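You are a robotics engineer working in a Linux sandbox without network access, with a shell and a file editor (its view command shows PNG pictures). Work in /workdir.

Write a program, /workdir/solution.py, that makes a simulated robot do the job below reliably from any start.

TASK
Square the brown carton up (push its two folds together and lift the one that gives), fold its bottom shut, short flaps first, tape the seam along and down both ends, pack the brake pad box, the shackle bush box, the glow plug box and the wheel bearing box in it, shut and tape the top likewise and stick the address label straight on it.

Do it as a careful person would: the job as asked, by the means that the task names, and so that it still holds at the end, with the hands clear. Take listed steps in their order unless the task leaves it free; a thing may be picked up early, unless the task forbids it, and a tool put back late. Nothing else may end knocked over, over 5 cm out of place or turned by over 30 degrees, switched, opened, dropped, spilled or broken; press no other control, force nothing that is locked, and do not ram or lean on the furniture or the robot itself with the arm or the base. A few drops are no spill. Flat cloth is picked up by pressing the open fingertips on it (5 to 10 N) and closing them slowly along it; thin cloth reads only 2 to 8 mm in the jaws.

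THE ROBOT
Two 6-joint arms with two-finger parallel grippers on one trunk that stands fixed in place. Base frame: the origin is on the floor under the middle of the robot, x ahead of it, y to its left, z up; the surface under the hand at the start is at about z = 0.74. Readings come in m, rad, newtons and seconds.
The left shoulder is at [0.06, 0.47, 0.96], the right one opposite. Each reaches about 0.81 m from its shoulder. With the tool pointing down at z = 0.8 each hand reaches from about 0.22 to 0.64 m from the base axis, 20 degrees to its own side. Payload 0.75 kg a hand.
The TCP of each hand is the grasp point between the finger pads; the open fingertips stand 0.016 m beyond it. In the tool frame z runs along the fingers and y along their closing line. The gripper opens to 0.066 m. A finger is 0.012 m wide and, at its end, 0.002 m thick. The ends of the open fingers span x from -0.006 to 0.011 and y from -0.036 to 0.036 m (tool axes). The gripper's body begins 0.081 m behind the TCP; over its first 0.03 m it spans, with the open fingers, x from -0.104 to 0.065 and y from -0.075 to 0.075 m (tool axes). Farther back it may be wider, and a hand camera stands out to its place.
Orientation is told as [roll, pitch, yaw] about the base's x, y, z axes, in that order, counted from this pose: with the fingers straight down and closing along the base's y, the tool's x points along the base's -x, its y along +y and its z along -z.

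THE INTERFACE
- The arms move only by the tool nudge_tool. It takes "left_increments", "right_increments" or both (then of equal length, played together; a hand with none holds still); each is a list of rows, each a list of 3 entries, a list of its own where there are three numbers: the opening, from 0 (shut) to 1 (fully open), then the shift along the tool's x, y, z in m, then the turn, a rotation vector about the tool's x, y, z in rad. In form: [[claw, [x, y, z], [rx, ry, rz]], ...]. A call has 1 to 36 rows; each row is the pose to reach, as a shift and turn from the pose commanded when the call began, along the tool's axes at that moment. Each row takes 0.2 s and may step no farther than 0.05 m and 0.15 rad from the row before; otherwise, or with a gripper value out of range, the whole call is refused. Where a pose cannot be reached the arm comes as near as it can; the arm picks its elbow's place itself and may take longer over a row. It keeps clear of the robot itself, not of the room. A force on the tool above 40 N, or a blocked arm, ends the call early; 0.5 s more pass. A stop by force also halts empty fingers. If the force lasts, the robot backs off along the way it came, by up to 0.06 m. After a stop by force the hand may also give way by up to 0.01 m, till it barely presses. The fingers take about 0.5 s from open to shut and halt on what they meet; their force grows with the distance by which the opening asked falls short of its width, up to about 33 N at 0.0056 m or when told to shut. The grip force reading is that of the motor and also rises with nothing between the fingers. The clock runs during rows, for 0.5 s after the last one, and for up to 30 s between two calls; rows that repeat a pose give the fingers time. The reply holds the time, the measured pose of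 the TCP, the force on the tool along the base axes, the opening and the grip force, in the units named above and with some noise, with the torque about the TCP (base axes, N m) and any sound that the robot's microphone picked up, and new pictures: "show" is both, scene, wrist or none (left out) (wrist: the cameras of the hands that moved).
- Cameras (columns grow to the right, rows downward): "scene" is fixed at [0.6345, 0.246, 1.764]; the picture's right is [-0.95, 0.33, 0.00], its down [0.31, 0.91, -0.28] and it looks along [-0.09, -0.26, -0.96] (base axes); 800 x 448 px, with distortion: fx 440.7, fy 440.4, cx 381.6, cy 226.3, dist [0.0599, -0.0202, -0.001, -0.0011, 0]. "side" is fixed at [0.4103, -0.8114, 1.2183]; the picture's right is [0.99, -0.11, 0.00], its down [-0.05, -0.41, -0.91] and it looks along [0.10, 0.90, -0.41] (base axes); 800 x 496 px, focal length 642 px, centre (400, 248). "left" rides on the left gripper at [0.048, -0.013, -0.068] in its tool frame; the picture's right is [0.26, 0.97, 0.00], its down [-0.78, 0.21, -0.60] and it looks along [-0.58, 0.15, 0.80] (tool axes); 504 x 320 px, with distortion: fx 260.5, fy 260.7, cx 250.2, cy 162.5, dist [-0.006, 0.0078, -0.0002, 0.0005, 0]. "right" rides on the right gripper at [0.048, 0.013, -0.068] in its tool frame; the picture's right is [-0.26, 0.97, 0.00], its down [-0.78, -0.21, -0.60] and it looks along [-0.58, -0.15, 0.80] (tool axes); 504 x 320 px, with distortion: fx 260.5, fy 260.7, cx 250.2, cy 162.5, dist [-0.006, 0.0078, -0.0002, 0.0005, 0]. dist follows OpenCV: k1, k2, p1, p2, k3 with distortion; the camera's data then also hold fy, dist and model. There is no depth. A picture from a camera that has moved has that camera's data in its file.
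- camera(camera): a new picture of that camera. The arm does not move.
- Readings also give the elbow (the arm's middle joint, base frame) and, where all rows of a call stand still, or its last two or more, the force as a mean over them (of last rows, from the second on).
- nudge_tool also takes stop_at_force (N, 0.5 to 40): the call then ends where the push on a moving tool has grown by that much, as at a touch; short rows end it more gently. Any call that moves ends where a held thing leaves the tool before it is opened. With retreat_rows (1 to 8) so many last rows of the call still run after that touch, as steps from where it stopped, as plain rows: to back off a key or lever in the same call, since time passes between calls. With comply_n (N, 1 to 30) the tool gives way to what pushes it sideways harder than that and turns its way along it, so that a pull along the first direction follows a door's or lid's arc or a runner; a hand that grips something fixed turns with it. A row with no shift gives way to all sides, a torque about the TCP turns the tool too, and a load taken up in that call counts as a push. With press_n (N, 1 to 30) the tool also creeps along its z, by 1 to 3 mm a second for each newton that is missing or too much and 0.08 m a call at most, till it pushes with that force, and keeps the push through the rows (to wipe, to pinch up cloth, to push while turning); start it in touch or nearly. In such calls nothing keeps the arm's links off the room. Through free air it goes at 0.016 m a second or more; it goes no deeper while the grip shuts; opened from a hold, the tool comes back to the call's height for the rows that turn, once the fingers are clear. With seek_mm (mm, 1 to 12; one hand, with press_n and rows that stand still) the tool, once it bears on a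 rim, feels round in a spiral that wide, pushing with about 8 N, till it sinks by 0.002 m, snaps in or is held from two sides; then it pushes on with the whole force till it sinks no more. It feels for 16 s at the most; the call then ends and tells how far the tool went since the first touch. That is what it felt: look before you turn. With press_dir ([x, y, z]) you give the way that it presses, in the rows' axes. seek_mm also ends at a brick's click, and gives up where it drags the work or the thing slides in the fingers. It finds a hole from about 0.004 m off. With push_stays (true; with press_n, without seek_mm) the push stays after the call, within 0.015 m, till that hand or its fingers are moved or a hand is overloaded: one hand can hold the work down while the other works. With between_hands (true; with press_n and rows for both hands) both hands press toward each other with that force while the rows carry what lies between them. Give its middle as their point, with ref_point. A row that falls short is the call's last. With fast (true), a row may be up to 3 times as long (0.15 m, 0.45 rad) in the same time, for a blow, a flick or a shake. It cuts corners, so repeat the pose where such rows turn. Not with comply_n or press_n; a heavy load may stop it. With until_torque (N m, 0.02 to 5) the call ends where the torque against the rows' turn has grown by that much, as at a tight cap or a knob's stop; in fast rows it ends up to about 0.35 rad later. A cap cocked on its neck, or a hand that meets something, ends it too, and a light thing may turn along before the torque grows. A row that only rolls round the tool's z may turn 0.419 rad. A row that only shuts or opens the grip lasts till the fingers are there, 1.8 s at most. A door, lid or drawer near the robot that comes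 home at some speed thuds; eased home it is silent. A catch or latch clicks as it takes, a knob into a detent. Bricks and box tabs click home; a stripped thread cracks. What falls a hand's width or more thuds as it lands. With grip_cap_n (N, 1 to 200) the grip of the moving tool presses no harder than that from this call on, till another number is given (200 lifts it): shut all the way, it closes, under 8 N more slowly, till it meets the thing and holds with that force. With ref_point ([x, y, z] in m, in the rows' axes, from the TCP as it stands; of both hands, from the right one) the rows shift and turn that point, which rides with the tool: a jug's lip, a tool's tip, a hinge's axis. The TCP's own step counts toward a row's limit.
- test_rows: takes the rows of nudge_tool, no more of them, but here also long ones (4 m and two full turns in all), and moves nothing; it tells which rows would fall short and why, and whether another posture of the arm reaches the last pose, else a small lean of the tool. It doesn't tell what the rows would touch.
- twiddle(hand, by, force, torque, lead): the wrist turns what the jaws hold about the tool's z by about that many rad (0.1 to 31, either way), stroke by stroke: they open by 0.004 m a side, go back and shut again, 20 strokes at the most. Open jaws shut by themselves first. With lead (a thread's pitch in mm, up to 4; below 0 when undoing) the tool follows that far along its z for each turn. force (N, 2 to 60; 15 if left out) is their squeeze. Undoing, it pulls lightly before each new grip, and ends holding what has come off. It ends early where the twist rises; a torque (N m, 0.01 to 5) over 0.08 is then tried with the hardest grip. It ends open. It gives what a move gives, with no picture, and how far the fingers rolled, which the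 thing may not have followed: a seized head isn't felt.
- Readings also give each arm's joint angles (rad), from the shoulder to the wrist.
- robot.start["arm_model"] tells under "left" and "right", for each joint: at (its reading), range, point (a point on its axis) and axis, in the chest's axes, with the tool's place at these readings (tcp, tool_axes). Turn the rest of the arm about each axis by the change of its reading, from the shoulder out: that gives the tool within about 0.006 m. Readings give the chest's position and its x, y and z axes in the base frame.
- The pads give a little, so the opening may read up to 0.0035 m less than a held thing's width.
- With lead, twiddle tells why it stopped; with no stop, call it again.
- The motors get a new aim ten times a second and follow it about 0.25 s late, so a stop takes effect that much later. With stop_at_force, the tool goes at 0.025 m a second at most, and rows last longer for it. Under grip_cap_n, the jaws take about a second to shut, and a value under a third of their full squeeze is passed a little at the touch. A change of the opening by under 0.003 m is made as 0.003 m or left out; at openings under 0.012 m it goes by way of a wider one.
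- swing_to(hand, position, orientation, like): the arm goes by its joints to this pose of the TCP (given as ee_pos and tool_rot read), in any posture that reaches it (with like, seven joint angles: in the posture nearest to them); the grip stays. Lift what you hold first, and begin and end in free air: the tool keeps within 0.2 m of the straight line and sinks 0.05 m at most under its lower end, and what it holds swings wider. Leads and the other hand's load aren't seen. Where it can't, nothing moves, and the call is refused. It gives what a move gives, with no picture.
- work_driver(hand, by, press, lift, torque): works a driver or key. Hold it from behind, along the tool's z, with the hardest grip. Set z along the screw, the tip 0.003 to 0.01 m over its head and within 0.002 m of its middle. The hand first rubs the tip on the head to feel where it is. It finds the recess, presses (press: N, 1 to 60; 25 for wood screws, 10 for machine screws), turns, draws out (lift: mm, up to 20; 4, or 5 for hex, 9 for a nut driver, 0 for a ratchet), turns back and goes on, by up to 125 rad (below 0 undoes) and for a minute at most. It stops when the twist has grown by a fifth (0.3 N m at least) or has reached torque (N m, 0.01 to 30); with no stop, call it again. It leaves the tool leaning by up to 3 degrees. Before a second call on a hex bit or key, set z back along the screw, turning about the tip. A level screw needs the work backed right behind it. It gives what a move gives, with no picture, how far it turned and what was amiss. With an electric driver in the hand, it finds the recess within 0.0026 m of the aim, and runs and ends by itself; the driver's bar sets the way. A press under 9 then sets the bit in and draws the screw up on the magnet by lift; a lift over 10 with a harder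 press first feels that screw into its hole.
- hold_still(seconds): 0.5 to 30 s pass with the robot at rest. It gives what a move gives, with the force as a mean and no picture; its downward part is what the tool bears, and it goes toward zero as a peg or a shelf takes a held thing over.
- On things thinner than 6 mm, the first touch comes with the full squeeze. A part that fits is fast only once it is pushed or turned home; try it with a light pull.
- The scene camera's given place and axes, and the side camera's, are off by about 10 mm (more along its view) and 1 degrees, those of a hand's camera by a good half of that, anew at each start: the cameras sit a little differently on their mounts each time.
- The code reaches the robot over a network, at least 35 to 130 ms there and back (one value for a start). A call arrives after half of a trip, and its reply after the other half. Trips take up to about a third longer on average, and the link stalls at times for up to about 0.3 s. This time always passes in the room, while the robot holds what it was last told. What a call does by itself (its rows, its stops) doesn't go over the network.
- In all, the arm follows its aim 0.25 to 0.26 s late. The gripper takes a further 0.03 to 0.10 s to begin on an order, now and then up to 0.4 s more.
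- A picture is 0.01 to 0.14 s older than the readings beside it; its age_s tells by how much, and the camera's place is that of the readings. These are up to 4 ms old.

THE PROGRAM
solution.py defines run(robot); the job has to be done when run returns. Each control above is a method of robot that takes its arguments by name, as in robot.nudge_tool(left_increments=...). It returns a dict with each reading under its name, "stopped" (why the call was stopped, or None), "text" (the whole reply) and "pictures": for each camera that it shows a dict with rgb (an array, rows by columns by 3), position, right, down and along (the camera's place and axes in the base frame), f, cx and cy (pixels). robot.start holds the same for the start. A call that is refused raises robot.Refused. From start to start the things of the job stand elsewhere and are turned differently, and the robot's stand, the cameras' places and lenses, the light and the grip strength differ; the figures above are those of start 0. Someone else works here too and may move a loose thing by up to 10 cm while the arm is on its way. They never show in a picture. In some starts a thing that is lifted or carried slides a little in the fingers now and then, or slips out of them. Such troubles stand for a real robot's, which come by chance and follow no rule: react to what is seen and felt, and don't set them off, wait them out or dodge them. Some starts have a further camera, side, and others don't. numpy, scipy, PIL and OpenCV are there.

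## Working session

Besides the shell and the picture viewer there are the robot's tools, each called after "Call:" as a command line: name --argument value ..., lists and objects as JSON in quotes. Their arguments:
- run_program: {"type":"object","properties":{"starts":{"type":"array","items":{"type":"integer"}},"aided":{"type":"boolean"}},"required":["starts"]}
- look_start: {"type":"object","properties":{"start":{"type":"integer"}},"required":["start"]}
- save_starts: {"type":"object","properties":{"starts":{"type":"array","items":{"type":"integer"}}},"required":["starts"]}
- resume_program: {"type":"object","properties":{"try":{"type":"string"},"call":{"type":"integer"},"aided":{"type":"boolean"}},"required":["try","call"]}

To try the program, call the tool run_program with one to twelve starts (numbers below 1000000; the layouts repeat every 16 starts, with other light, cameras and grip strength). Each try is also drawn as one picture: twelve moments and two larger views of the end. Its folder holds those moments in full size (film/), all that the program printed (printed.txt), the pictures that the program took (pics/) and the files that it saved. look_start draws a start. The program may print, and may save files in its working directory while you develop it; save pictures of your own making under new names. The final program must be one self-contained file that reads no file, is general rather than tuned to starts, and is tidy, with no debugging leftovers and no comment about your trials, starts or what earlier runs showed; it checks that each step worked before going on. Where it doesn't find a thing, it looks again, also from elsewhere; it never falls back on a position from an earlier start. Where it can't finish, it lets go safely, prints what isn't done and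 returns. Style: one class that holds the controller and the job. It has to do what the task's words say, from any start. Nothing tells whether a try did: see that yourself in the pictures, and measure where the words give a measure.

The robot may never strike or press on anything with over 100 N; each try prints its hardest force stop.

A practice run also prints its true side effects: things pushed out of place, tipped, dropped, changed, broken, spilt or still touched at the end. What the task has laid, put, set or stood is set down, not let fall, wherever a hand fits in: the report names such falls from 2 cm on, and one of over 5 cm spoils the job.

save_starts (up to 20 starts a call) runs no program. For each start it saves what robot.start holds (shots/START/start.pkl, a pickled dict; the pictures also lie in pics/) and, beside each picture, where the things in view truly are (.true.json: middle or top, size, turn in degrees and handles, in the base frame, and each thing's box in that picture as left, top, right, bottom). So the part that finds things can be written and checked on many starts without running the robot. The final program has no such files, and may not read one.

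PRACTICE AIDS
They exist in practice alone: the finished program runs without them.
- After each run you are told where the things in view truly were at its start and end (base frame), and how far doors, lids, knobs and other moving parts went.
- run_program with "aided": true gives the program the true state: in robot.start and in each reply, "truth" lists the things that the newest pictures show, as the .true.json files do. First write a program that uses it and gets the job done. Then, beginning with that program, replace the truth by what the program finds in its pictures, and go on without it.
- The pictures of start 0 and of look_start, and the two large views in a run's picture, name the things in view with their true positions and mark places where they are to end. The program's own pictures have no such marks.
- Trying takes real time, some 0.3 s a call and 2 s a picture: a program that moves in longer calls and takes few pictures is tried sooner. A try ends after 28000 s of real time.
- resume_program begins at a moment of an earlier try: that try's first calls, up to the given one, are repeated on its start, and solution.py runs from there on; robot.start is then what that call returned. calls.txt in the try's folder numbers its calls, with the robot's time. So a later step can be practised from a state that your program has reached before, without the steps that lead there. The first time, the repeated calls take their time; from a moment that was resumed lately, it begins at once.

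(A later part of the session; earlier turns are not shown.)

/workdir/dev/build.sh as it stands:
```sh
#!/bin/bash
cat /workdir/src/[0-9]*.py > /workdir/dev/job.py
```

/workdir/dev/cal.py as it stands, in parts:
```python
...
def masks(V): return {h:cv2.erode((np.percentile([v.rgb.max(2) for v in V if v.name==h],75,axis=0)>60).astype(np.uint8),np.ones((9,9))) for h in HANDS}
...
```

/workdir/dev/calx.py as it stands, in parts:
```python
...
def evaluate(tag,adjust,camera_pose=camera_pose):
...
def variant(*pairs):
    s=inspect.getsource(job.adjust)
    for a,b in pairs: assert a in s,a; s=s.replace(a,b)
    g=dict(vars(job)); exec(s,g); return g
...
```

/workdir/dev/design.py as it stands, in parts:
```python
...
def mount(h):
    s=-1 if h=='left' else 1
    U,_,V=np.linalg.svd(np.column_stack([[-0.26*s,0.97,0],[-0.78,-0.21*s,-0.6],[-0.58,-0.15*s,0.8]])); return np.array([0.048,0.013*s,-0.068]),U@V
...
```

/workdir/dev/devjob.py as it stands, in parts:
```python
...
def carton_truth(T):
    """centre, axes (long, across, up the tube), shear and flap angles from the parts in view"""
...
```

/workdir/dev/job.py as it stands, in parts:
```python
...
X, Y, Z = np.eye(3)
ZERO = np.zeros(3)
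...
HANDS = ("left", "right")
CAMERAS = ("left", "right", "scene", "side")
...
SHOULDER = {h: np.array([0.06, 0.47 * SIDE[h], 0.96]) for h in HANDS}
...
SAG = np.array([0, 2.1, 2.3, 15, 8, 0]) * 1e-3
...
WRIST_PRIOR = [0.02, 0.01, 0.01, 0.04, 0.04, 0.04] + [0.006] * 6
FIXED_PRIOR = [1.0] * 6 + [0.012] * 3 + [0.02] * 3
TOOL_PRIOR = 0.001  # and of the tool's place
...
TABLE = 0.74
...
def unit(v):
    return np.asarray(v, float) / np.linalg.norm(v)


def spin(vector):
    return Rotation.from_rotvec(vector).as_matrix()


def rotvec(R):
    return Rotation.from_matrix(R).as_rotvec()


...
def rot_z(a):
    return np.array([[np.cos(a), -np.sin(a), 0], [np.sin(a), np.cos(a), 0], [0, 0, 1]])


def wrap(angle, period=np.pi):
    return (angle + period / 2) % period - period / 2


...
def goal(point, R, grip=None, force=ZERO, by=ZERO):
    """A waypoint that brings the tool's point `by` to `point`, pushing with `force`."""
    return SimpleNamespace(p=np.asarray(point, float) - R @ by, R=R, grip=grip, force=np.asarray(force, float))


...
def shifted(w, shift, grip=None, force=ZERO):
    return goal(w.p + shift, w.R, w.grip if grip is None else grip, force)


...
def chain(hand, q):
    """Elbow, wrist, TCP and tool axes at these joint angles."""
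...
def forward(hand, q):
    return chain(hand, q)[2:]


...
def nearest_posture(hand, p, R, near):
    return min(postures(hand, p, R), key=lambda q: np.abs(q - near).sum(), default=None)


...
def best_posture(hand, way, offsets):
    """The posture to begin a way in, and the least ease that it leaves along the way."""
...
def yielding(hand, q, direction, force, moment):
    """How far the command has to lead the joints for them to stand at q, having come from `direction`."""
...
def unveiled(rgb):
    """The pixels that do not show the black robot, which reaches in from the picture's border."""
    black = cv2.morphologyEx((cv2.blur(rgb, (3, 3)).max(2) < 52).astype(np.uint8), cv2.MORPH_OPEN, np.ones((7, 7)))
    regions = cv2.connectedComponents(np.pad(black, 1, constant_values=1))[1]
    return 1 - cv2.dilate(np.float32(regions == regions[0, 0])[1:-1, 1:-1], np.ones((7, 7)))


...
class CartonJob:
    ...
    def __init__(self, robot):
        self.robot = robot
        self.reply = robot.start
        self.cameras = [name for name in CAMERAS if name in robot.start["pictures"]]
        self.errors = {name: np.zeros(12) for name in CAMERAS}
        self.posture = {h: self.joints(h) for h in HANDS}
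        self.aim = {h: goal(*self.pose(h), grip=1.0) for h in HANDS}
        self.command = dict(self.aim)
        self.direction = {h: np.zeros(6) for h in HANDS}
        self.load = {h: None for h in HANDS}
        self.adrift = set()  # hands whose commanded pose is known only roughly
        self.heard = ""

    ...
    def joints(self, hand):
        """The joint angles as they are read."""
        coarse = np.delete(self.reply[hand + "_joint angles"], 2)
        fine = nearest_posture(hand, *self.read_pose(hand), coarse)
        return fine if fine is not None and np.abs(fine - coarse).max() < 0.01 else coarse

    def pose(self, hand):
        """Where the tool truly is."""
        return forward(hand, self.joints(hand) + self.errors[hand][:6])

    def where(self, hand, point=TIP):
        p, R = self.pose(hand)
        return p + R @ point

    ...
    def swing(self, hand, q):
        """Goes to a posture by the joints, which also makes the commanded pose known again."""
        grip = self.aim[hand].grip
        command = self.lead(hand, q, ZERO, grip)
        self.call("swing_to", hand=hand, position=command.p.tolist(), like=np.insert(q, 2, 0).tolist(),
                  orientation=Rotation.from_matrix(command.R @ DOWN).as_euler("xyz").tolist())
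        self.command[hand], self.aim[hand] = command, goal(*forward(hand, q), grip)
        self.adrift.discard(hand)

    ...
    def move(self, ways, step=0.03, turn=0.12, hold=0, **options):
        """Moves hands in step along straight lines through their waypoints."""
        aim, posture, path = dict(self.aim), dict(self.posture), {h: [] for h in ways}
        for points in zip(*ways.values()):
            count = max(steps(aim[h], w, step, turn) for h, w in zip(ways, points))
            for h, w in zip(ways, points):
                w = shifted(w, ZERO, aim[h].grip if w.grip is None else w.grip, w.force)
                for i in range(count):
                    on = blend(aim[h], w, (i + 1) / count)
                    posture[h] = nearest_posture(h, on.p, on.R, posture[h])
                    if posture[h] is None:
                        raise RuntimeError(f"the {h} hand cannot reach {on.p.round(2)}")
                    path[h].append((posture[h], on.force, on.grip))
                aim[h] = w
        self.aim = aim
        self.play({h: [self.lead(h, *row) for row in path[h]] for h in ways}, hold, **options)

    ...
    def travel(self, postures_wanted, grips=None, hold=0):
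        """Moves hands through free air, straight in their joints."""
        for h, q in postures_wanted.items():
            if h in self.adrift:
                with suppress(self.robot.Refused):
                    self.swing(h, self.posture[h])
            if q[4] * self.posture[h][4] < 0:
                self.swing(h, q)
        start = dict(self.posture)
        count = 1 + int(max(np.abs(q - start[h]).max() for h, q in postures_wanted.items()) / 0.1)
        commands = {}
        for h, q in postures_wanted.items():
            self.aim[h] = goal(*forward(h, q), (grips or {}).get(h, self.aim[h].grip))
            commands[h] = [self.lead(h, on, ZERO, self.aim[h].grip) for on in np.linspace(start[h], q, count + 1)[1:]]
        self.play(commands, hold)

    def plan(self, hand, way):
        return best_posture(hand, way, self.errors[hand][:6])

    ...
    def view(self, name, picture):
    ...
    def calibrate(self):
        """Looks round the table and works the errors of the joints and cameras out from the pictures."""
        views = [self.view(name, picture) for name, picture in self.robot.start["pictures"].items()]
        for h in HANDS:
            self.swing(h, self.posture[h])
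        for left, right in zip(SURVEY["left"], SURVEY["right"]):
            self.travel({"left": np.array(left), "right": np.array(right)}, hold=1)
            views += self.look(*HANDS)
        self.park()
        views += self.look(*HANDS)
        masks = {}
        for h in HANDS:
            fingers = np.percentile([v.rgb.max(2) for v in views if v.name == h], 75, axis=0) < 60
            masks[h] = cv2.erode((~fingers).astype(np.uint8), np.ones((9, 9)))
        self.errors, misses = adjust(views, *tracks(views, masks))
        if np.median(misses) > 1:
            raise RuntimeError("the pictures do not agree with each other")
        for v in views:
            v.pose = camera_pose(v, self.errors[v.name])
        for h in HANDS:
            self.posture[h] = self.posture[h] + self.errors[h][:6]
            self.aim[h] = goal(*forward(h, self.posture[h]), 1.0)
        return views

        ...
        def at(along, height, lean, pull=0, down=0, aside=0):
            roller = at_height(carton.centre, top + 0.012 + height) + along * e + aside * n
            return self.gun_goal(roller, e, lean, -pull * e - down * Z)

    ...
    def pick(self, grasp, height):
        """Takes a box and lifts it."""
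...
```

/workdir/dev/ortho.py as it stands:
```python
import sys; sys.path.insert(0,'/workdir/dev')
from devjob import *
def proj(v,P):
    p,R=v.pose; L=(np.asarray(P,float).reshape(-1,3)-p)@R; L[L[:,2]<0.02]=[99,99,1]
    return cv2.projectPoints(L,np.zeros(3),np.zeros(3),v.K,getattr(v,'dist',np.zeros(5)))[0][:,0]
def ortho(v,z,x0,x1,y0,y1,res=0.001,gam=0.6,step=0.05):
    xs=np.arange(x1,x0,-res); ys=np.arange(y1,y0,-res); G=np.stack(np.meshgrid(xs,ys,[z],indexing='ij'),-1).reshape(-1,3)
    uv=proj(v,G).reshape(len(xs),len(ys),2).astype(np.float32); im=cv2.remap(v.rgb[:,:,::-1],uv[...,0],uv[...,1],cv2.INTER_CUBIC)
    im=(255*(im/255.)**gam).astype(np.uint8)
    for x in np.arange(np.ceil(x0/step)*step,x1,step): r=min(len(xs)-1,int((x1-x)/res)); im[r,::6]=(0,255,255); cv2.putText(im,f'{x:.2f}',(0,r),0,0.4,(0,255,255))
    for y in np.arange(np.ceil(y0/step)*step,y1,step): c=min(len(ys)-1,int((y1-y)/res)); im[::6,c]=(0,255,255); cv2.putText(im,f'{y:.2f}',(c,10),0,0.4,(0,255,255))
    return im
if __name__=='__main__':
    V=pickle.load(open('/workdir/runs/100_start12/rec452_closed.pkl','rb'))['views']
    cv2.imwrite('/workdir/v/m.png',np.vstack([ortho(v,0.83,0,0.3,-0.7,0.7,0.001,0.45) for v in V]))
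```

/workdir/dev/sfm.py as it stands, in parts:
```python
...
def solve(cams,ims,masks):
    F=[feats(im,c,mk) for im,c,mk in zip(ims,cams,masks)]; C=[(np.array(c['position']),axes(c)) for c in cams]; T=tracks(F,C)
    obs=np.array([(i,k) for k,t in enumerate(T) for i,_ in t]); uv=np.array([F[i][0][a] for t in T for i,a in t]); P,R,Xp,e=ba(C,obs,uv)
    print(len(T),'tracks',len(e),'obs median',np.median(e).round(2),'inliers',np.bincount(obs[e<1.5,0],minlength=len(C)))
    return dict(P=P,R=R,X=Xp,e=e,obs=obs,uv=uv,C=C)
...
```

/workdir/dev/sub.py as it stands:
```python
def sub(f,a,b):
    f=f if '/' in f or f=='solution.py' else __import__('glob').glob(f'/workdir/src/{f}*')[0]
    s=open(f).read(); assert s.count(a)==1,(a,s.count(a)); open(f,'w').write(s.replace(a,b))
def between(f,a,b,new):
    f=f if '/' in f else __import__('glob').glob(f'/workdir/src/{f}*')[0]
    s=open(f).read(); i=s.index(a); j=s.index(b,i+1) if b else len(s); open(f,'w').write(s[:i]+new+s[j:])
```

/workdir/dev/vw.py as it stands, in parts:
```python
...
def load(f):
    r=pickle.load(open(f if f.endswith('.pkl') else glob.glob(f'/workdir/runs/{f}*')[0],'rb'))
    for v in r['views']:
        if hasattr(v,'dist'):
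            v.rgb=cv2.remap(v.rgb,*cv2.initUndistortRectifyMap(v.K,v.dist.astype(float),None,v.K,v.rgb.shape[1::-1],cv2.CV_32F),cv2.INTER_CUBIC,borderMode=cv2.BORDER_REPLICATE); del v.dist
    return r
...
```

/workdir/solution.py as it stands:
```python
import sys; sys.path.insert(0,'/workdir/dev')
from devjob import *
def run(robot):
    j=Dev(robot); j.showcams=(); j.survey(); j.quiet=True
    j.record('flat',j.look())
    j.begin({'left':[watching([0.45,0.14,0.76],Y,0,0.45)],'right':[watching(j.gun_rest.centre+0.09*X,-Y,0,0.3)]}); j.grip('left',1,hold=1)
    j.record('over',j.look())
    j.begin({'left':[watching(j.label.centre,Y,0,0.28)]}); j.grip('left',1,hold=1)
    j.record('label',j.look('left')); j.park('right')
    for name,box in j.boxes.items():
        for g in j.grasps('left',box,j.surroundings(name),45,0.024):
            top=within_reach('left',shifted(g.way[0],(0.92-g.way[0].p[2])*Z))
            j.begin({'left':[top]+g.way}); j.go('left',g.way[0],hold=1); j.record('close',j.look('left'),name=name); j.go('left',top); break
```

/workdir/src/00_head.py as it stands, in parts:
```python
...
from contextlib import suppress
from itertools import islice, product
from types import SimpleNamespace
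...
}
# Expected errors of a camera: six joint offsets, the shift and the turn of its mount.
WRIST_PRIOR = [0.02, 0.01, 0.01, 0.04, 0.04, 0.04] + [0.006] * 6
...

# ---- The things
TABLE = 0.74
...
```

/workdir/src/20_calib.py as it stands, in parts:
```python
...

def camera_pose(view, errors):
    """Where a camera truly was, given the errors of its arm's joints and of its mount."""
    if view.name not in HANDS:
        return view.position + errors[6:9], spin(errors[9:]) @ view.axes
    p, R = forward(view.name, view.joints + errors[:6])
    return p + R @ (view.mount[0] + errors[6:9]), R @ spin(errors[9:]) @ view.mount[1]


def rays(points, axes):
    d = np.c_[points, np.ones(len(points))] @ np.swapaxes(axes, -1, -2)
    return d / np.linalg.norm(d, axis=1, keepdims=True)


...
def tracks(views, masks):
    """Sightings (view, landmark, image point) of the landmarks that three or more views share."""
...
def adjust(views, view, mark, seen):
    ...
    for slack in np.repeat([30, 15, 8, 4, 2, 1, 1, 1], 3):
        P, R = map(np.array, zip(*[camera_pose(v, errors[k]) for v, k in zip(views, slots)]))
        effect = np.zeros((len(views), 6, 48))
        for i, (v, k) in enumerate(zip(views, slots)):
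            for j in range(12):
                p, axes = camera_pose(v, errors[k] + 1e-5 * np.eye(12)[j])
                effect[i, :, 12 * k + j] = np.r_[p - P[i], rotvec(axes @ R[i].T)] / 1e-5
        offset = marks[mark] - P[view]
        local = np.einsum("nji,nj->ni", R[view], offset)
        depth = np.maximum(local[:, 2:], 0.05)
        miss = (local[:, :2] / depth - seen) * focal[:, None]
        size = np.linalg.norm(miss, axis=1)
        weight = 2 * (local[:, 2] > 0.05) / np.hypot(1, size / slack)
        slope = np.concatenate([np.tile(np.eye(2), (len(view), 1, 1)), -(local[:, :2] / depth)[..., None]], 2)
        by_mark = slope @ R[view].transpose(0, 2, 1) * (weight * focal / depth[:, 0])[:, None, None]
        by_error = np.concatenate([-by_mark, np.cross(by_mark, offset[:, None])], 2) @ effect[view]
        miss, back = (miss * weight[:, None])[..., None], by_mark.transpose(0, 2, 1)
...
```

```bash
cd /workdir && cat > dev/caly.py <<'E'
import sys; sys.path.insert(0,'/workdir/dev')
from calx import *
def gravity(h,q):
    return yielding(h,q,np.zeros(6),ZERO,ZERO)/np.where(SAG>0,SAG,1)
def make(kind):
    n={'none':0,'base':3,'tilt':2,'links':4,'flex':4,'scale':6,'sin':12,'sin2':12}[kind]
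    pri={'base':.005,'tilt':.01,'links':.003,'flex':.01,'scale':.01,'sin':.01,'sin2':.01,'none':1}[kind]
    def pose(view,e):
        x=e[12:]
        if view.name not in HANDS: return camera_pose(view,e[:12])
        q=view.joints+e[:6]; h=view.name
        if kind=='flex':
            if not hasattr(view,'g'): view.g=gravity(h,q)*[0,.2,.3,2,2,0]
            q=q+np.r_[0,x,0]*view.g
        if kind=='scale': q=q+x*(view.joints-[.5,0,1.5,0,1.4,0])
        if kind=='sin': q=q+x[:6]*np.sin(view.joints)+x[6:]*np.cos(view.joints)
        if kind=='sin2': q=q+x[:6]*np.sin(2*view.joints)+x[6:]*np.cos(2*view.joints)
        el,wr,p,R=chain(h,q)
        if kind=='base': p=p+x
        if kind=='links': p=p+x[0]*unit(el-SHOULDER[h])+x[1]*unit(wr-el)+x[2]*unit(np.cross(Z,wr-SHOULDER[h]))+x[3]*unit((wr-SHOULDER[h])*[1,1,0])
        if kind=='tilt': T=spin([*x,0]); p=SHOULDER[h]+T@(p-SHOULDER[h]); R=T@R
        return p+R@(view.mount[0]+e[6:9]),R@spin(e[9:12])@view.mount[1]
    N=12+n; g=variant(('48',str(4*N)),('12 * k',f'{N} * k'),('range(12)',f'range({N})'),('np.eye(12)',f'np.eye({N})'),('(4, 12)',f'(4, {N})'))
    g.update(camera_pose=pose,WRIST_PRIOR=WRIST_PRIOR+[pri]*n,FIXED_PRIOR=FIXED_PRIOR+[1]*n,TOOL_PRIOR=0.003); return g['adjust'],pose
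if __name__=='__main__':
    for k in sys.argv[1:]: evaluate(k,*make(k))
E
(python3 dev/caly.py none base tilt links > /tmp/a.txt &  python3 dev/caly.py flex scale sin sin2 > /tmp/b.txt; wait); cat /tmp/a.txt /tmp/b.txt
```

```text
none miss 0.5262 mean [ 3.2  0.9  0.5 -0.3  1.  -3.   1.2  1.9] std [5.9 2.7 3.2 2.  3.8 3.7 3.4 3.2] max [18.  5.  7.  4. 10.  9.  8.  9.] L-R [1.  3.8]
base miss 0.5127 mean [ 2.7  0.5  0.2  0.   0.5 -2.7  0.8  1.5] std [4.3 1.8 2.7 1.8 3.3 3.5 3.2 2.3] max [10.  5.  5.  4.  5.  9.  6.  4.] L-R [1.  4.6]
tilt miss 0.5150 mean [ 3.   1.1  0.6 -0.4  1.3 -2.7  1.4  2.3] std [6.3 3.3 3.3 1.9 3.9 3.4 3.8 3.1] max [19.  6.  7.  5. 11. 10. 10.  8.] L-R [0.9 3.6]
links miss 0.5111 mean [ 2.5  0.3  0.2 -0.7  0.3 -3.6  0.8  1.8] std [6.1 3.1 3.3 1.9 3.9 3.9 3.7 3. ] max [16.  6.  7.  4.  7. 10.  8.  8.] L-R [0.8 4.2]
flex miss 0.5129 mean [ 2.8  0.6  0.4 -0.7  0.7 -3.4  1.   1.9] std [6.  2.5 3.3 2.1 3.7 4.1 3.5 3.2] max [17.  6.  7.  4.  9. 11.  7.  9.] L-R [1.  4.3]
scale miss 0.5097 mean [ 2.8  0.3  0.1 -0.6  0.4 -3.6  0.5  2.1] std [5.6 2.5 3.3 2.  3.8 3.8 3.7 3.1] max [16.  5.  7.  4.  8. 11.  8.  9.] L-R [1. 4.]
sin miss 0.5048 mean [ 2.7  0.   0.2 -0.7  0.5 -3.7  0.8  2.4] std [5.7 2.6 3.2 2.  3.7 4.  3.4 2.9] max [15.  6.  7.  4.  8. 12.  7.  9.] L-R [1.1 3.9]
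sin2 miss 0.5051 mean [ 3.   0.6  0.2 -0.7  0.4 -3.5  0.7  2.4] std [5.8 2.3 3.3 2.  3.8 3.8 3.4 3.5] max [16.  5.  7.  4.  7. 11.  7. 12.] L-R [0.9 4.3]
```

```bash
cd /workdir && cat > dev/calz.py <<'E'
import sys; sys.path.insert(0,'/workdir/dev')
from calx import *
def make(jit,table,base,tool=0.003):
  N=15
  def pose(v,e):
    p,R=camera_pose(v,e[:12]); return p+e[12:],R
  def adjust(views, view, mark, seen):
    def per_mark(values):
        total = np.zeros((mark.max() + 1,) + values.shape[1:]); np.add.at(total, mark, values); return total
    slots = [CAMERAS.index(v.name) for v in views]; n=4*N+6*len(views)
    prior = np.diag(np.array(2 * (WRIST_PRIOR+[base]*3) + 2 * (FIXED_PRIOR+[1e-5]*3)+[jit]*6*len(views)) ** -2)
    for k, hand in enumerate(HANDS):
        q = views[slots.index(k)].joints
        J = np.array([forward(hand, q + 1e-5 * e)[0] - forward(hand, q)[0] for e in np.eye(6)]+[ZERO]*6+list(1e-5*np.eye(3))) / 1e-5 / tool
        prior[N * k:N * k + N, N * k:N * k + N] += J @ J.T
    focal = np.array([v.K[0, 0] for v in views])[view]
    x = np.zeros(n); pick=np.zeros((len(views),N,n))
    for i,k in enumerate(slots): pick[i,:,N*k:N*k+N]=np.eye(N); pick[i,:6,4*N+6*i:4*N+6*i+6]=np.eye(6)
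    ray = np.vstack([rays(seen[view == i], v.axes) for i, v in enumerate(views)])
    across = np.eye(3) - ray[:, :, None] * ray[:, None]
    origin = np.array([v.position for v in views])[view, :, None]
    marks = np.linalg.solve(per_mark(across) + 1e-6 * np.eye(3), per_mark(across @ origin))[..., 0]
    for it,slack in enumerate(np.repeat([30, 15, 8, 4, 2, 1, 1, 1], 3)):
        E=pick@x
        P, R = map(np.array, zip(*[pose(v, e) for v, e in zip(views, E)]))
        effect = np.zeros((len(views), 6, N))
        for i, v in enumerate(views):
            for j in range(N):
                p, axes = pose(v, E[i] + 1e-5 * np.eye(N)[j]); effect[i, :, j] = np.r_[p - P[i], rotvec(axes @ R[i].T)] / 1e-5
        effect=effect@pick
        offset = marks[mark] - P[view]
        local = np.einsum("nji,nj->ni", R[view], offset)
        depth = np.maximum(local[:, 2:], 0.05)
        miss = (local[:, :2] / depth - seen) * focal[:, None]
        size = np.linalg.norm(miss, axis=1)
        weight = 2 * (local[:, 2] > 0.05) / np.hypot(1, size / slack)
        slope = np.concatenate([np.tile(np.eye(2), (len(view), 1, 1)), -(local[:, :2] / depth)[..., None]], 2)
        by_mark = slope @ R[view].transpose(0, 2, 1) * (weight * focal / depth[:, 0])[:, None, None]
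        by_error = np.concatenate([-by_mark, np.cross(by_mark, offset[:, None])], 2) @ effect[view]
        miss, back = (miss * weight[:, None])[..., None], by_mark.transpose(0, 2, 1)
        dz=marks[:,2]-TABLE; wz=(it>=15)*(np.abs(dz)<0.006)*table**-2/(1+(dz/0.002)**2)
        inverse = np.linalg.inv(per_mark(back @ by_mark) + 100 * np.eye(3)+wz[:,None,None]*np.outer(Z,Z))
        mixed, pull = per_mark(back @ by_error), per_mark(back @ miss)+(wz*dz)[:,None,None]*Z[:,None]
        J, W = by_error.reshape(-1, n), mixed.reshape(-1, n)
        change = np.linalg.solve(J.T @ J + prior - W.T @ (inverse @ mixed).reshape(-1, n), W.T @ (inverse @ pull).ravel() - J.T @ miss.ravel() - prior @ x)
        x += change
        marks -= (inverse @ (pull + (mixed @ change)[..., None]))[..., 0]
    S.append(x[4*N:].reshape(-1,6)[[k<2 for k in slots]].std(0)); B.append(np.r_[x[12:15],x[27:30],np.median(dz[np.abs(dz)<0.006]),(np.abs(dz)<0.006).sum()/1e3])
    return dict(zip(CAMERAS, x[:4*N].reshape(4,N))), size
  return adjust,pose
for a in sys.argv[1:]:
    S=[];B=[]; evaluate(a,*make(*eval(a))); print('    jitter',np.mean(S,0)*1e3,'base,dz,n',(np.mean(B,0)*1e3).round(1),(np.std(B,0)*1e3).round(1),flush=True)
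E
export OMP_NUM_THREADS=1 OPENBLAS_NUM_THREADS=1; (python3 dev/calz.py 0.001,9,1e-5 0.001,9,0.003 0.001,0.003,1e-5 > /tmp/a.txt &  python3 dev/calz.py 0.003,9,1e-5 0.001,0.003,0.003 0.003,0.003,0.003 > /tmp/b.txt; wait); cat /tmp/a.txt /tmp/b.txt
```

```text
0.001,9,1e-5 miss 0.4902 mean [ 2.6  0.9  0.1 -0.7  0.6 -3.7  0.8  2.5] std [5.9 3.  3.2 2.1 3.7 3.3 3.6 3.5] max [17.  7.  7.  4.  9. 10.  8. 12.] L-R [0.9 4.5]
    jitter [0.392 0.421 0.432 0.687 0.526 0.437] base,dz,n [ -0.    0.   -0.    0.   -0.    0.    0.7 426.2] [  0.    0.    0.    0.    0.    0.    2.  108.3]
0.001,9,0.003 miss 0.4892 mean [ 2.8  0.7  0.2 -0.1  0.4 -2.9  0.8  1.7] std [3.6 2.3 2.5 1.4 2.5 2.3 2.5 1.7] max [12.  6.  6.  3.  6.  6.  6.  5.] L-R [1.1 2.8]
    jitter [0.371 0.392 0.362 0.6   0.435 0.384] base,dz,n [ -0.1   0.5  -0.5   0.1  -0.5   0.3   0.2 438.7] [  1.7   2.4   0.9   2.4   2.4   1.5   1.  107.4]
0.001,0.003,1e-5 miss 0.4917 mean [ 2.5  0.6  0.2 -0.4  0.8 -3.   0.8  2. ] std [5.6 2.3 3.1 2.  3.6 3.3 3.4 2.7] max [16.  5.  7.  3.  9.  9.  8.  8.] L-R [1.1 3. ]
    jitter [0.413 0.441 0.426 0.785 0.567 0.459] base,dz,n [ -0.    0.   -0.    0.   -0.   -0.    0.1 446.1] [  0.    0.    0.    0.    0.    0.    0.3 109.5]
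0.003,9,1e-5 miss 0.4878 mean [ 3.   0.7  0.4 -0.8  0.8 -4.1  0.9  2.4] std [5.4 3.4 3.1 2.  3.5 3.  3.1 3.5] max [17.  8.  7.  4. 10. 10.  7.  9.] L-R [1.2 4.6]
    jitter [0.877 0.943 0.953 1.184 1.04  0.957] base,dz,n [ -0.    0.   -0.    0.   -0.    0.    0.9 414.6] [  0.    0.    0.    0.    0.    0.    2.3 116.9]
0.001,0.003,0.003 miss 0.4899 mean [ 2.6  0.6  0.2 -0.   0.4 -2.6  0.8  2.3] std [3.4 2.1 2.6 1.3 2.4 2.  2.6 1.6] max [12.  5.  6.  3.  6.  5.  5.  4.] L-R [1.3 2.3]
    jitter [0.376 0.395 0.377 0.616 0.449 0.386] base,dz,n [ -0.1   0.5  -0.7   0.1  -0.5   0.    0.  446.5] [  1.7   2.4   1.4   2.4   2.4   2.1   0.  110.5]
0.003,0.003,0.003 miss 0.4881 mean [ 2.7  0.4  0.3 -0.   0.4 -2.5  0.9  1.8] std [3.4 2.  2.3 1.5 1.8 2.3 2.2 2.2] max [12.  6.  5.  3.  5.  6.  6.  5.] L-R [1.1 2.5]
    jitter [0.808 0.757 0.872 1.193 0.97  0.864] base,dz,n [ -0.1   0.5  -0.6   0.1  -0.4  -0.6   0.  446.6] [  1.6   2.5   1.    2.4   2.4   1.2   0.  110.5]
```

```bash
cd /workdir && export OMP_NUM_THREADS=1 OPENBLAS_NUM_THREADS=1; (python3 dev/calz.py 1e-6,0.003,0.003 1e-6,0.003,0.006 > /tmp/a.txt &  python3 dev/calz.py 1e-6,0.003,0.003,1 0.001,0.003,0.01,0.002 > /tmp/b.txt; wait); cat /tmp/a.txt /tmp/b.txt
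```

```text
1e-6,0.003,0.003 miss 0.5135 mean [ 2.7  0.2  0.3 -0.   0.7 -2.7  0.9  2.1] std [3.6 2.1 2.4 1.  2.7 2.2 2.6 1.8] max [11.  3.  5.  2.  6.  7.  6.  5.] L-R [1.  2.7]
    jitter [0. 0. 0. 0. 0. 0.] base,dz,n [ -0.1   0.4  -0.6  -0.   -0.5   0.4  -0.  446.5] [  1.6   2.1   1.9   2.4   2.3   2.9   0.  109.8]
1e-6,0.003,0.006 miss 0.5135 mean [ 2.8  0.1  0.4 -0.   0.6 -2.6  0.9  1.9] std [2.9 2.6 2.4 1.9 2.5 2.5 2.5 2.8] max [8. 5. 6. 5. 5. 7. 5. 6.] L-R [0.9 2.6]
    jitter [0. 0. 0. 0. 0. 0.] base,dz,n [ -0.2   0.4  -0.6  -0.   -0.6   0.4  -0.  446. ] [  2.6   2.6   1.9   3.8   2.9   3.    0.  109.4]
1e-6,0.003,0.003,1 miss 0.5135 mean [ 2.8  0.5  0.2  0.1  0.8 -3.1  0.8  1.8] std [4.5 2.  3.  1.4 3.4 2.8 3.1 2. ] max [14.  5.  7.  3.  7.  9.  6.  5.] L-R [0.7 2.5]
    jitter [0. 0. 0. 0. 0. 0.] base,dz,n [ -0.2   0.5  -0.6  -0.   -0.5   0.4  -0.  446.5] [  0.9   1.4   1.9   1.4   1.6   2.9   0.1 110. ]
0.001,0.003,0.01,0.002 miss 0.4899 mean [ 2.7  0.4  0.2 -0.1  0.5 -2.3  0.8  2.3] std [3.2 2.7 2.8 2.5 2.1 3.4 2.6 3. ] max [7. 5. 7. 5. 4. 7. 4. 7.] L-R [1.1 2.3]
    jitter [0.376 0.395 0.381 0.612 0.449 0.386] base,dz,n [ -0.2   0.5  -0.7   0.2  -0.6   0.    0.  446.4] [  3.4   3.6   1.5   4.4   3.6   2.3   0.  110.5]
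```

```bash
cd /workdir && export OMP_NUM_THREADS=1 OPENBLAS_NUM_THREADS=1; cat > dev/t.py <<'E'
import sys; sys.argv=sys.argv[:1]; sys.path.insert(0,'/workdir/dev')
import calz; from calz import *
calz.S=[];calz.B=[]
adj,pose=make(0.001,0.003,0.01,0.003)
for n,(S,r,l,c,f) in D.items():
    E,m=adj(S,*pickle.load(open(f'/tmp/tr{n}.pkl','rb')))
    for x in (r,l,c,f):
        for v in x['views']: v.pose=pose(v,E[v.name])
    K=r['known']; P=[];e=[]
    T=np.r_[K['red tape gun']['handles'][0][:2]+np.array([0.002,0]),rad(2)]; P.append(T[:2]+[.1,0]); e.append((fit(r['views'],lying_gun,T,[.03,.03,.002],100)[0]-T)[:2])
    T=np.r_[K['address label']['centre'][:2],rad(K['address label']['yaw']+90)]; P.append(T[:2]); e.append((fit(l['views'],lying_label,T,[.02,.02,.1],100)[0]-T)[:2])
    k=carton_truth(K); d=k.R[:,0]; yaw=wrap(np.arctan2(d[1],d[0])-np.pi/2); T=np.r_[(k.centre+0.075*np.cos(rad(k.shear))*rot_z(yaw)@Y)[:2],yaw,rad(2)]
    P.append(T[:2]); e.append((fit(f['views'],lying_carton,T,[.02,.02,.1,0],100)[0]-T)[:2])
    A=lambda p:np.array([[1,0,-p[1]],[0,1,p[0]]]); g=np.linalg.lstsq(np.vstack([A(p) for p in P]),np.ravel(e),rcond=None)[0]
    o=f'{n} res {np.abs(np.vstack([A(p) for p in P])@g-np.ravel(e)).max()*1e3:.1f}'
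    for h in HANDS:
        q=[v for v in S if v.name==h][0].joints; b=E[h][12:]-np.r_[A(SHOULDER[h])@g,0]; qe=E[h][:6]-g[2]*JOINT_SIGN[h][0]*np.eye(6)[0]
        o+=f' | base {(b*1e3).round()} joints {((forward(h,q+qe)[0]-forward(h,q)[0])*1e3).round()} j1 {qe[0]*1e3:.0f}'
    print(o,flush=True)
E
python3 dev/t.py
```

```text
32 res 1.8 | base [ 7. -1.  2.] joints [-1.  5. -2.] j1 11 | base [-3.  3.  3.] joints [ 5.  1. -3.] j1 11
33 res 1.0 | base [-8.  1. -0.] joints [ 2. -7.  2.] j1 -14 | base [-2.  1. -4.] joints [ 2. -2.  3.] j1 17
34 res 1.5 | base [ 1.  2. -3.] joints [-5. -2.  3.] j1 -18 | base [ 4. -6.  1.] joints [-7. -0.  1.] j1 -18
35 res 0.2 | base [ 5. -2. -1.] joints [-4.  5.  0.] j1 14 | base [ 3.  2. -1.] joints [-0. -3.  1.] j1 2
36 res 0.9 | base [-2.  1.  0.] joints [ 2. -4. -1.] j1 8 | base [ 2. -2.  1.] joints [-5.  1.  0.] j1 -20
37 res 0.8 | base [-0. -2.  0.] joints [ 4.  0. -2.] j1 10 | base [-3. -2.  3.] joints [ 1.  4. -2.] j1 -13
38 res 1.3 | base [-1.  0. -1.] joints [ 0. -3.  1.] j1 -2 | base [-4.  2.  0.] joints [ 5.  1. -1.] j1 7
39 res 1.9 | base [2. 1. 3.] joints [-2. -5. -2.] j1 -14 | base [ 7. -5.  4.] joints [-4. -2. -4.] j1 -19
40 res 0.6 | base [-4. -1. -1.] joints [ 4. -0.  0.] j1 3 | base [-2.  2. -2.] joints [3. 2. 1.] j1 8
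41 res 1.1 | base [ 2.  1. -3.] joints [-4.  2.  3.] j1 -7 | base [-7. -2. -4.] joints [5. 3. 3.] j1 1
42 res 1.1 | base [ 2. -2. -3.] joints [-1. -0.  1.] j1 9 | base [ 1.  0. -1.] joints [ 1. -4. -0.] j1 4
43 res 1.3 | base [-5. -1.  0.] joints [ 3. -3. -1.] j1 -1 | base [ 5. -3. -1.] joints [-7.  1.  2.] j1 -16
44 res 1.2 | base [-6. -2. -2.] joints [ 4. -4.  2.] j1 -4 | base [-1. -4. -1.] joints [-3.  2.  3.] j1 -19
45 res 1.4 | base [ 1. -0.  1.] joints [ 0. -0. -0.] j1 0 | base [-3. -3.  1.] joints [-1.  6.  1.] j1 -17
46 res 1.3 | base [ 0. -1. -1.] joints [2. 2. 0.] j1 11 | base [5. 2. 2.] joints [-2. -6. -2.] j1 1
47 res 1.1 | base [ 2.  4. -1.] joints [-5. -1.  3.] j1 -12 | base [-13.  -2.  -2.] joints [8. 8. 2.] j1 2
```

```bash
cd /workdir && python3 - <<'E'
import sys; sys.path.insert(0,'dev')
from sub import *
between('00','# Expected errors of a camera','# ---- The things','''# Expected errors of a camera: six joint offsets, the shift of the arm's foot, the shift and the turn of the mount.
WRIST_PRIOR = [0.02, 0.01, 0.01, 0.04, 0.04, 0.04] + [0.006, 0.006, 0.003] + [0.006] * 6
FIXED_PRIOR = [1.0] * 6 + [0.012] * 3 + [1.0] * 3 + [0.02] * 3
TOOL_PRIOR, JOINT_NOISE = 0.003, 0.001  # of the tool's place, and of a joint's reading

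''')
between('20','def camera_pose','def rays','''def tool_pose(hand, q, errors):
    """Where a tool truly is at these readings of its joints."""
    p, R = forward(hand, q + errors[:6])
    return p + errors[6:9], R


def camera_pose(view, errors):
    """Where a camera truly was, given the errors of its arm and of its mount."""
    if view.name not in HANDS:
        return view.position + errors[6:9], spin(errors[12:]) @ view.axes
    p, R = tool_pose(view.name, view.joints, errors)
    return p + R @ (view.mount[0] + errors[9:12]), R @ spin(errors[12:]) @ view.mount[1]


def sensitivity(pose, errors):
    """How a pose shifts and turns with each of the errors."""
    p, R = pose(errors)
    return np.array([np.r_[on - p, rotvec(axes @ R.T)] for on, axes in map(pose, errors + 1e-5 * np.eye(15))]).T / 1e-5


''')
between('20','def adjust(',None,'''def adjust(views, view, mark, seen):
    """Bundle adjustment: the errors of every camera, and what is left of each sighting's miss (px)."""
    def per_mark(values):
        total = np.zeros((mark.max() + 1,) + values.shape[1:])
        np.add.at(total, mark, values)
        return total

    prior = np.diag(np.array(2 * WRIST_PRIOR + 2 * FIXED_PRIOR + 6 * len(views) * [JOINT_NOISE]) ** -2)
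    for k, hand in enumerate(HANDS):
        q = next(v.joints for v in views if v.name == hand)
        J = sensitivity(partial(tool_pose, hand, q), np.zeros(15))[:3] / TOOL_PRIOR
        prior[15 * k:15 * k + 15, 15 * k:15 * k + 15] += J.T @ J
    unknown = np.zeros(len(prior))
    share = np.array([np.eye(15, len(prior), 15 * CAMERAS.index(v.name)) + np.eye(15, 6) @ np.eye(6, len(prior), 60 + 6 * i)
                      for i, v in enumerate(views)])
    focal = np.array([v.K[0, 0] for v in views])[view]
    ray = np.vstack([rays(seen[view == i], v.axes) for i, v in enumerate(views)])
    across = np.eye(3) - ray[:, :, None] * ray[:, None]
    origin = np.array([v.position for v in views])[view, :, None]
    marks = np.linalg.solve(per_mark(across) + 1e-6 * np.eye(3), per_mark(across @ origin))[..., 0]
    for slack in np.repeat([30, 15, 8, 4, 2, 1, 1, 1], 3):
        P, R = map(np.array, zip(*map(camera_pose, views, share @ unknown)))
        effect = np.array([sensitivity(partial(camera_pose, v), e) for v, e in zip(views, share @ unknown)]) @ share
        offset = marks[mark] - P[view]
        local = np.einsum("nji,nj->ni", R[view], offset)
        depth = np.maximum(local[:, 2:], 0.05)
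        miss = (local[:, :2] / depth - seen) * focal[:, None]
        size = np.linalg.norm(miss, axis=1)
        weight = 2 * (local[:, 2] > 0.05) / np.hypot(1, size / slack)
        slope = np.concatenate([np.tile(np.eye(2), (len(view), 1, 1)), -(local[:, :2] / depth)[..., None]], 2)
        by_mark = slope @ R[view].transpose(0, 2, 1) * (weight * focal / depth[:, 0])[:, None, None]
        by_error = np.concatenate([-by_mark, np.cross(by_mark, offset[:, None])], 2) @ effect[view]
        miss, back = (miss * weight[:, None])[..., None], by_mark.transpose(0, 2, 1)
        height = marks[:, 2:, None] - TABLE  # landmarks near the table's top are drawn onto it
        level = (slack == 1) * (np.abs(height) < 0.006) / (0.003 ** 2 + 2 * height ** 2) * np.outer(Z, Z)
        inverse = np.linalg.inv(per_mark(back @ by_mark) + level + 100 * np.eye(3))
        mixed, pull = per_mark(back @ by_error), per_mark(back @ miss) + level[..., 2:] * height
        J, W = by_error.reshape(-1, len(prior)), mixed.reshape(-1, len(prior))
        change = np.linalg.solve(J.T @ J + prior - W.T @ (inverse @ mixed).reshape(W.shape),
                                 W.T @ (inverse @ pull).ravel() - J.T @ miss.ravel() - prior @ unknown)
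        unknown += change
        marks -= (inverse @ (pull + (mixed @ change)[..., None]))[..., 0]
    return dict(zip(CAMERAS, unknown[:60].reshape(4, 15))), size
''')
sub('00','from itertools','from functools import partial\nfrom itertools')
sub('40','np.zeros(12) for','np.zeros(15) for')
sub('40','''        return forward(hand, self.joints(hand) + self.errors[hand][:6])
''','''        return tool_pose(hand, self.joints(hand), self.errors[hand])

    def standing(self, hand, q, grip):
        """The waypoint at which the tool is when the arm truly stands at q."""
        return shifted(goal(*forward(hand, q), grip), self.errors[hand][6:9])
''')
sub('40','= command, goal(*forward(hand, q), grip)','= command, self.standing(hand, q, grip)')
sub('40','nearest_posture(h, on.p, on.R, posture[h])','nearest_posture(h, on.p - self.errors[h][6:9], on.R, posture[h])')
sub('40','goal(*forward(h, q), (grips or {}).get(h, self.aim[h].grip))','self.standing(h, q, (grips or {}).get(h, self.aim[h].grip))')
sub('40','self.aim[h] = goal(*forward(h, self.posture[h]), 1.0)','self.aim[h] = self.standing(h, self.posture[h], 1.0)')
sub('40','return best_posture(hand, way, self.errors[hand][:6])','return best_posture(hand, [shifted(w, -self.errors[hand][6:9]) for w in way], self.errors[hand][:6])')
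sub('30','''(cv2.blur(rgb, (3, 3)).max(2) < 52).astype(np.uint8)''','''np.uint8((smooth.max(2) < 52) & (np.ptp(smooth, 2) < 16))''')
sub('30','''    black = cv2.morph''','''    smooth = cv2.blur(rgb, (3, 3))
    black = cv2.morph''')
E
bash dev/build.sh; export OMP_NUM_THREADS=1 OPENBLAS_NUM_THREADS=1
# recalibrate the stored recordings so the offline tests use the new model
cat > dev/recal.py <<'E'
import sys,time; sys.path.insert(0,'/workdir/dev')
from vw import *
for d in sys.argv[1:]:
    fs=sorted(glob.glob(d+'/rec*.pkl')); S=load([f for f in fs if 'survey' in f][0])['views']; masks={}
    for h in HANDS: masks[h]=cv2.erode((np.percentile([v.rgb.max(2) for v in S if v.name == h], 75, axis=0) >= 60).astype(np.uint8), np.ones((9, 9)))
    t=time.time(); E,m=adjust(S,*tracks(S,masks)); print(d,np.median(m).round(2),'%.0fs'%(time.time()-t),end='; ')
    for f in fs:
        r=load(f); r['errors']=E
        for v in r['views']: v.pose=camera_pose(v,E[v.name])
        pickle.dump(r,open(f,'wb'))
E
python3 dev/recal.py runs/123_* runs/118_start9 & python3 dev/recal.py runs/124_*; wait; echo; python3 dev/ev2.py | cut -c1-220
```

```text
runs/124_start40 0.34 11s; runs/124_start41 0.32 9s; runs/124_start42 0.32 8s; runs/124_start43 0.34 9s; runs/124_start44 0.35 8s; runs/124_start45 0.29 9s; runs/124_start46 0.35 8s; runs/124_start47 0.33 9s; runs/123_start32 0.3 11s; runs/123_start33 0.33 9s; runs/123_start34 0.33 9s; runs/123_start35 0.3 9s; runs/123_start36 0.32 9s; runs/123_start37 0.33 9s; runs/123_start38 0.33 8s; runs/123_start39 0.34 9s; runs/118_start9 0.35 9s; 
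32 4 gun  -2  -1  0.0 q0.89 R  -1  -1 -1.3 | lab  -4  -3 -0.9 q0.98 L  -5  -5  0.6 | flat  -3  -2  0.1 q0.89 2s
     | br  -5  -4 -1.3 q0.67,0.80 C  -3  -3  0.1 0.98 | sh  -3  -3  2.2 q0.61,0.66 C  -4  -3  0.2 0.97 | gl  -4  -4  0.2 q0.50,0.82 C  -3  -3 -1.5 0.95 | wh  -4  -2 -0.3 q0.48,0.80 C  -4  -3  0.4 0.79
33 4 gun   2   0  0.0 q0.94 R   5  -4  2.5 | lab   5   1  1.6 q0.96 L   5   1  0.3 | flat   2   3 -0.0 q0.92 2s
     | br   5  -4 -1.4 q0.59,0.77 C   5   3 -1.0 0.97 | sh   4   0 -1.6 q0.66,0.78 C   4   0 -1.0 0.94 | gl   5   1  0.2 q0.51,0.80 C  -2  10 -1.0 0.81 | wh   4  -0 -2.2 q0.55,0.82 C   3   1 -1.0 0.76
34 4 gun   3   2  0.4 q0.95 R   6   2 -0.2 | lab   2   2 -1.2 q0.99 L   3   2 -0.5 | flat   3   4  0.2 q0.90 2s
     | br   3   3 -0.0 q0.69,0.89 C   2   3  0.0 0.96 | sh   2   0 -1.0 q0.64,0.71 C   3   2 -0.6 0.97 | gl   2   0  0.3 q0.53,0.78 C   2   2 -0.5 0.78 | wh   4   3 -1.9 q0.68,0.84 C   3   2 -0.3 0.84
35 4 gun   0  -1  0.1 q0.93 R   1   1  0.1 | lab  -2  -2  0.8 q0.93 L  -2  -1 -0.4 | flat  -2  -1  0.3 q0.87 2s
     | br  -1 -14 -1.2 q0.64,0.61 C  -1  -0 -0.4 0.97 | sh  -2  -1  0.2 q0.54,0.67 C  -4  -2  0.4 0.97 | gl  -1  -2 -1.2 q0.55,0.79 C  -2  -1  0.5 0.95 | wh  -1  -2 -1.6 q0.50,0.78 C  -1  -2 -0.2 0.94
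36 4 gun   4   3  0.2 q0.94 R   4   4 -0.6 | lab   1   2 -0.4 q1.04 L   0   1  0.3 | flat   3   3  0.7 q0.90 2s
     | br   3   2 -1.6 q0.63,0.88 C   2   2 -1.1 1.01 | gl   1   0  1.5 q0.48,0.80 C   0   3 -0.8 0.96 | wh  -0   2 -1.6 q0.48,0.77 C   0   1 -0.9 0.91
37 4 gun   3  -2  0.9 q0.95 R   8  -7  5.2 | lab  -2   0  1.6 q0.99 L  -1   1  1.4 | flat   1   2  0.6 q0.91 2s
     | br  -0  -3 -0.0 q0.72,0.84 C  -0  -1 -0.5 0.97 | sh   0   0  2.3 q0.58,0.78 C  -0   2  0.1 0.97 | gl  -3  -0  1.2 q0.51,0.82 C   0   2 -0.5 0.96 | wh   0  -0 -0.7 q0.57,0.84 C  -0  -0 -0.0 0.89
38 4 gun   4  -2  0.6 q0.97 R   8 -11  5.3 | lab   2  -1  0.5 q1.04 L   1  -0  1.2 | flat   1   1  0.1 q0.89 2s
     | br   2  -8  1.1 q0.78,0.78 C   2  -1 -0.1 0.97 | sh   2  -1 -0.8 q0.65,0.76 C   2  -1  0.6 0.97 | gl   2   2  0.5 q0.53,0.80 C   2   0 -0.3 0.96 | wh   2  -1 -0.9 q0.60,0.79 C   1  -0 -0.3 0.87
39 4 gun  -1   4 -0.2 q0.95 R  -2   5 -0.9 | lab  -3   4  0.4 q0.98 L  -2   2  0.6 | flat  -2   5  0.2 q0.89 2s
     | br  -3  -8 -0.4 q0.75,0.62 C  -2   2 -0.3 0.94 | sh  -1   1 -0.4 q0.53,0.57 C  -2   3 -0.2 0.90 | gl  -4   2  0.3 q0.50,0.75 C  -2   3  0.5 0.82 | wh  -3   3 -0.6 q0.52,0.83 C  -3   3  0.1 0.85
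40 4 gun   3  -2  0.4 q0.96 R   4  -2  1.3 | lab  -0  -2 -0.3 q0.99 L   0  -1 -0.5 | flat   1  -1  0.7 q0.89 2s
     | br  -5  -1  0.6 q0.64,0.76 C   0  -0 -0.2 0.97 | sh  -7 -22  4.2 q0.69,0.50 C   1  -2  0.2 0.97 | gl   2  -1  1.4 q0.48,0.79 C   1  -1 -0.1 0.95 | wh   1  -0 -0.2 q0.69,0.85 C   1  -0  0.4 0.70
41 4 gun   5   0 -0.3 q0.95 R   8  -8  3.5 | lab   2  -1 -1.3 q0.99 L   1  -1  0.0 | flat   3  -2  0.2 q0.89 2s
     | br   1 -33 46.6 q0.62,0.36 C -19 -16 35.8 0.07 | sh   1  -3  1.4 q0.57,0.82 C   2  -2  0.2 0.97 | gl   0  -3 -1.7 q0.55,0.82 C   1  -2 -0.1 0.95 | wh   2  -2  1.5 q0.53,0.82 C   2  -1  0.4 0.70
42 4 gun   1   2  0.4 q0.91 R   4 -10  6.1 | lab  -2   1 -0.8 q0.99 L  -1   1 -0.1 | flat  -1   2 -0.1 q0.87 2s
     | br  -2 -11  1.4 q0.79,0.69 C  -1   0  0.3 0.97 | sh  -1  -1  1.5 q0.55,0.83 C -20  15 -1.6 0.68 | gl   1  -2 -4.4 q0.48,0.79 C  -1   0  0.3 0.97 | wh  -1  -1  0.8 q0.44,0.64 C  -1  -1 -1.0 0.95
43 4 gun   3   4 -0.0 q0.91 R   5   3  0.2 | lab   3   2  0.8 q0.95 L   0   2 -0.7 | flat   1   2  0.2 q0.90 2s
     | br   2   2  0.6 q0.57,0.69 C   1   1 -0.2 0.97 | sh   2   1 -0.2 q0.63,0.81 C   1   1 -0.1 0.97 | gl   3   0 -1.4 q0.46,0.77 C   1   1 -1.6 0.91 | wh   2   3  2.3 q0.57,0.85 C   1   1 -1.1 0.80
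44 4 gun   5   4 -0.2 q0.90 R  10  -7  4.5 | lab   2   2  0.5 q0.97 L   2   2  0.4 | flat   4   5  0.3 q0.85 2s
     | br   2   4  0.4 q0.80,0.81 C   2   3  0.1 0.97 | sh   4   3  0.8 q0.65,0.73 C   2   3 -0.4 0.79 | gl   4   0  0.5 q0.54,0.81 C -31   0 13.0 0.23 | wh   3   1 -0.2 q0.50,0.79 C   2   2 -1.0 0.86
45 4 gun   5  -1  0.2 q0.94 R   9   0  1.1 | lab  -1   2 -1.6 q1.00 L   1  -1  0.9 | flat   2   2  0.5 q0.87 2s
     | br   1  -1 -0.7 q0.56,0.83 C   1  -0  0.2 0.97 | sh   0   1 -0.2 q0.54,0.80 C  -1   1  0.1 0.97 | gl   2  -0  3.5 q0.46,0.77 C   0   0 -0.3 0.89 | wh   2   0 -0.9 q0.49,0.83 C   2  -1  0.9 0.88
46 4 gun  -2   3 -1.0 q0.90 R   2  -1  1.6 | lab  -3   1  0.2 q0.98 L  -3   1 -0.0 | flat  -2  -0  0.1 q0.91 2s
     | br  -2   2 -1.8 q0.40,0.83 C  -1   1 -0.1 0.97 | sh  -2   1  0.4 q0.58,0.83 C  -2   0 -0.4 0.97 | gl  -2   1  3.0 q0.45,0.71 C  -1   1 -0.3 0.96 | wh  -2  -1 -0.3 q0.52,0.83 C  -2   1  0.2 0.94
47 4 gun   8  -7  1.6 q0.92 R   9 -11  2.8 | lab   3  -4  0.9 q0.99 L   3  -5 -0.0 | flat   5  -3  0.1 q0.90 2s
     | br   4 -11  1.1 q0.74,0.67 C   3  -4 -0.6 0.97 | sh   4  -3  1.3 q0.56,0.76 C   3  -3 -1.6 0.88 | gl   6  -2 -2.4 q0.51,0.82 C   4  -3 -0.3 0.96 | wh   5  -4  0.1 q0.64,0.85 C   4  -3 -0.3 0.77
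```

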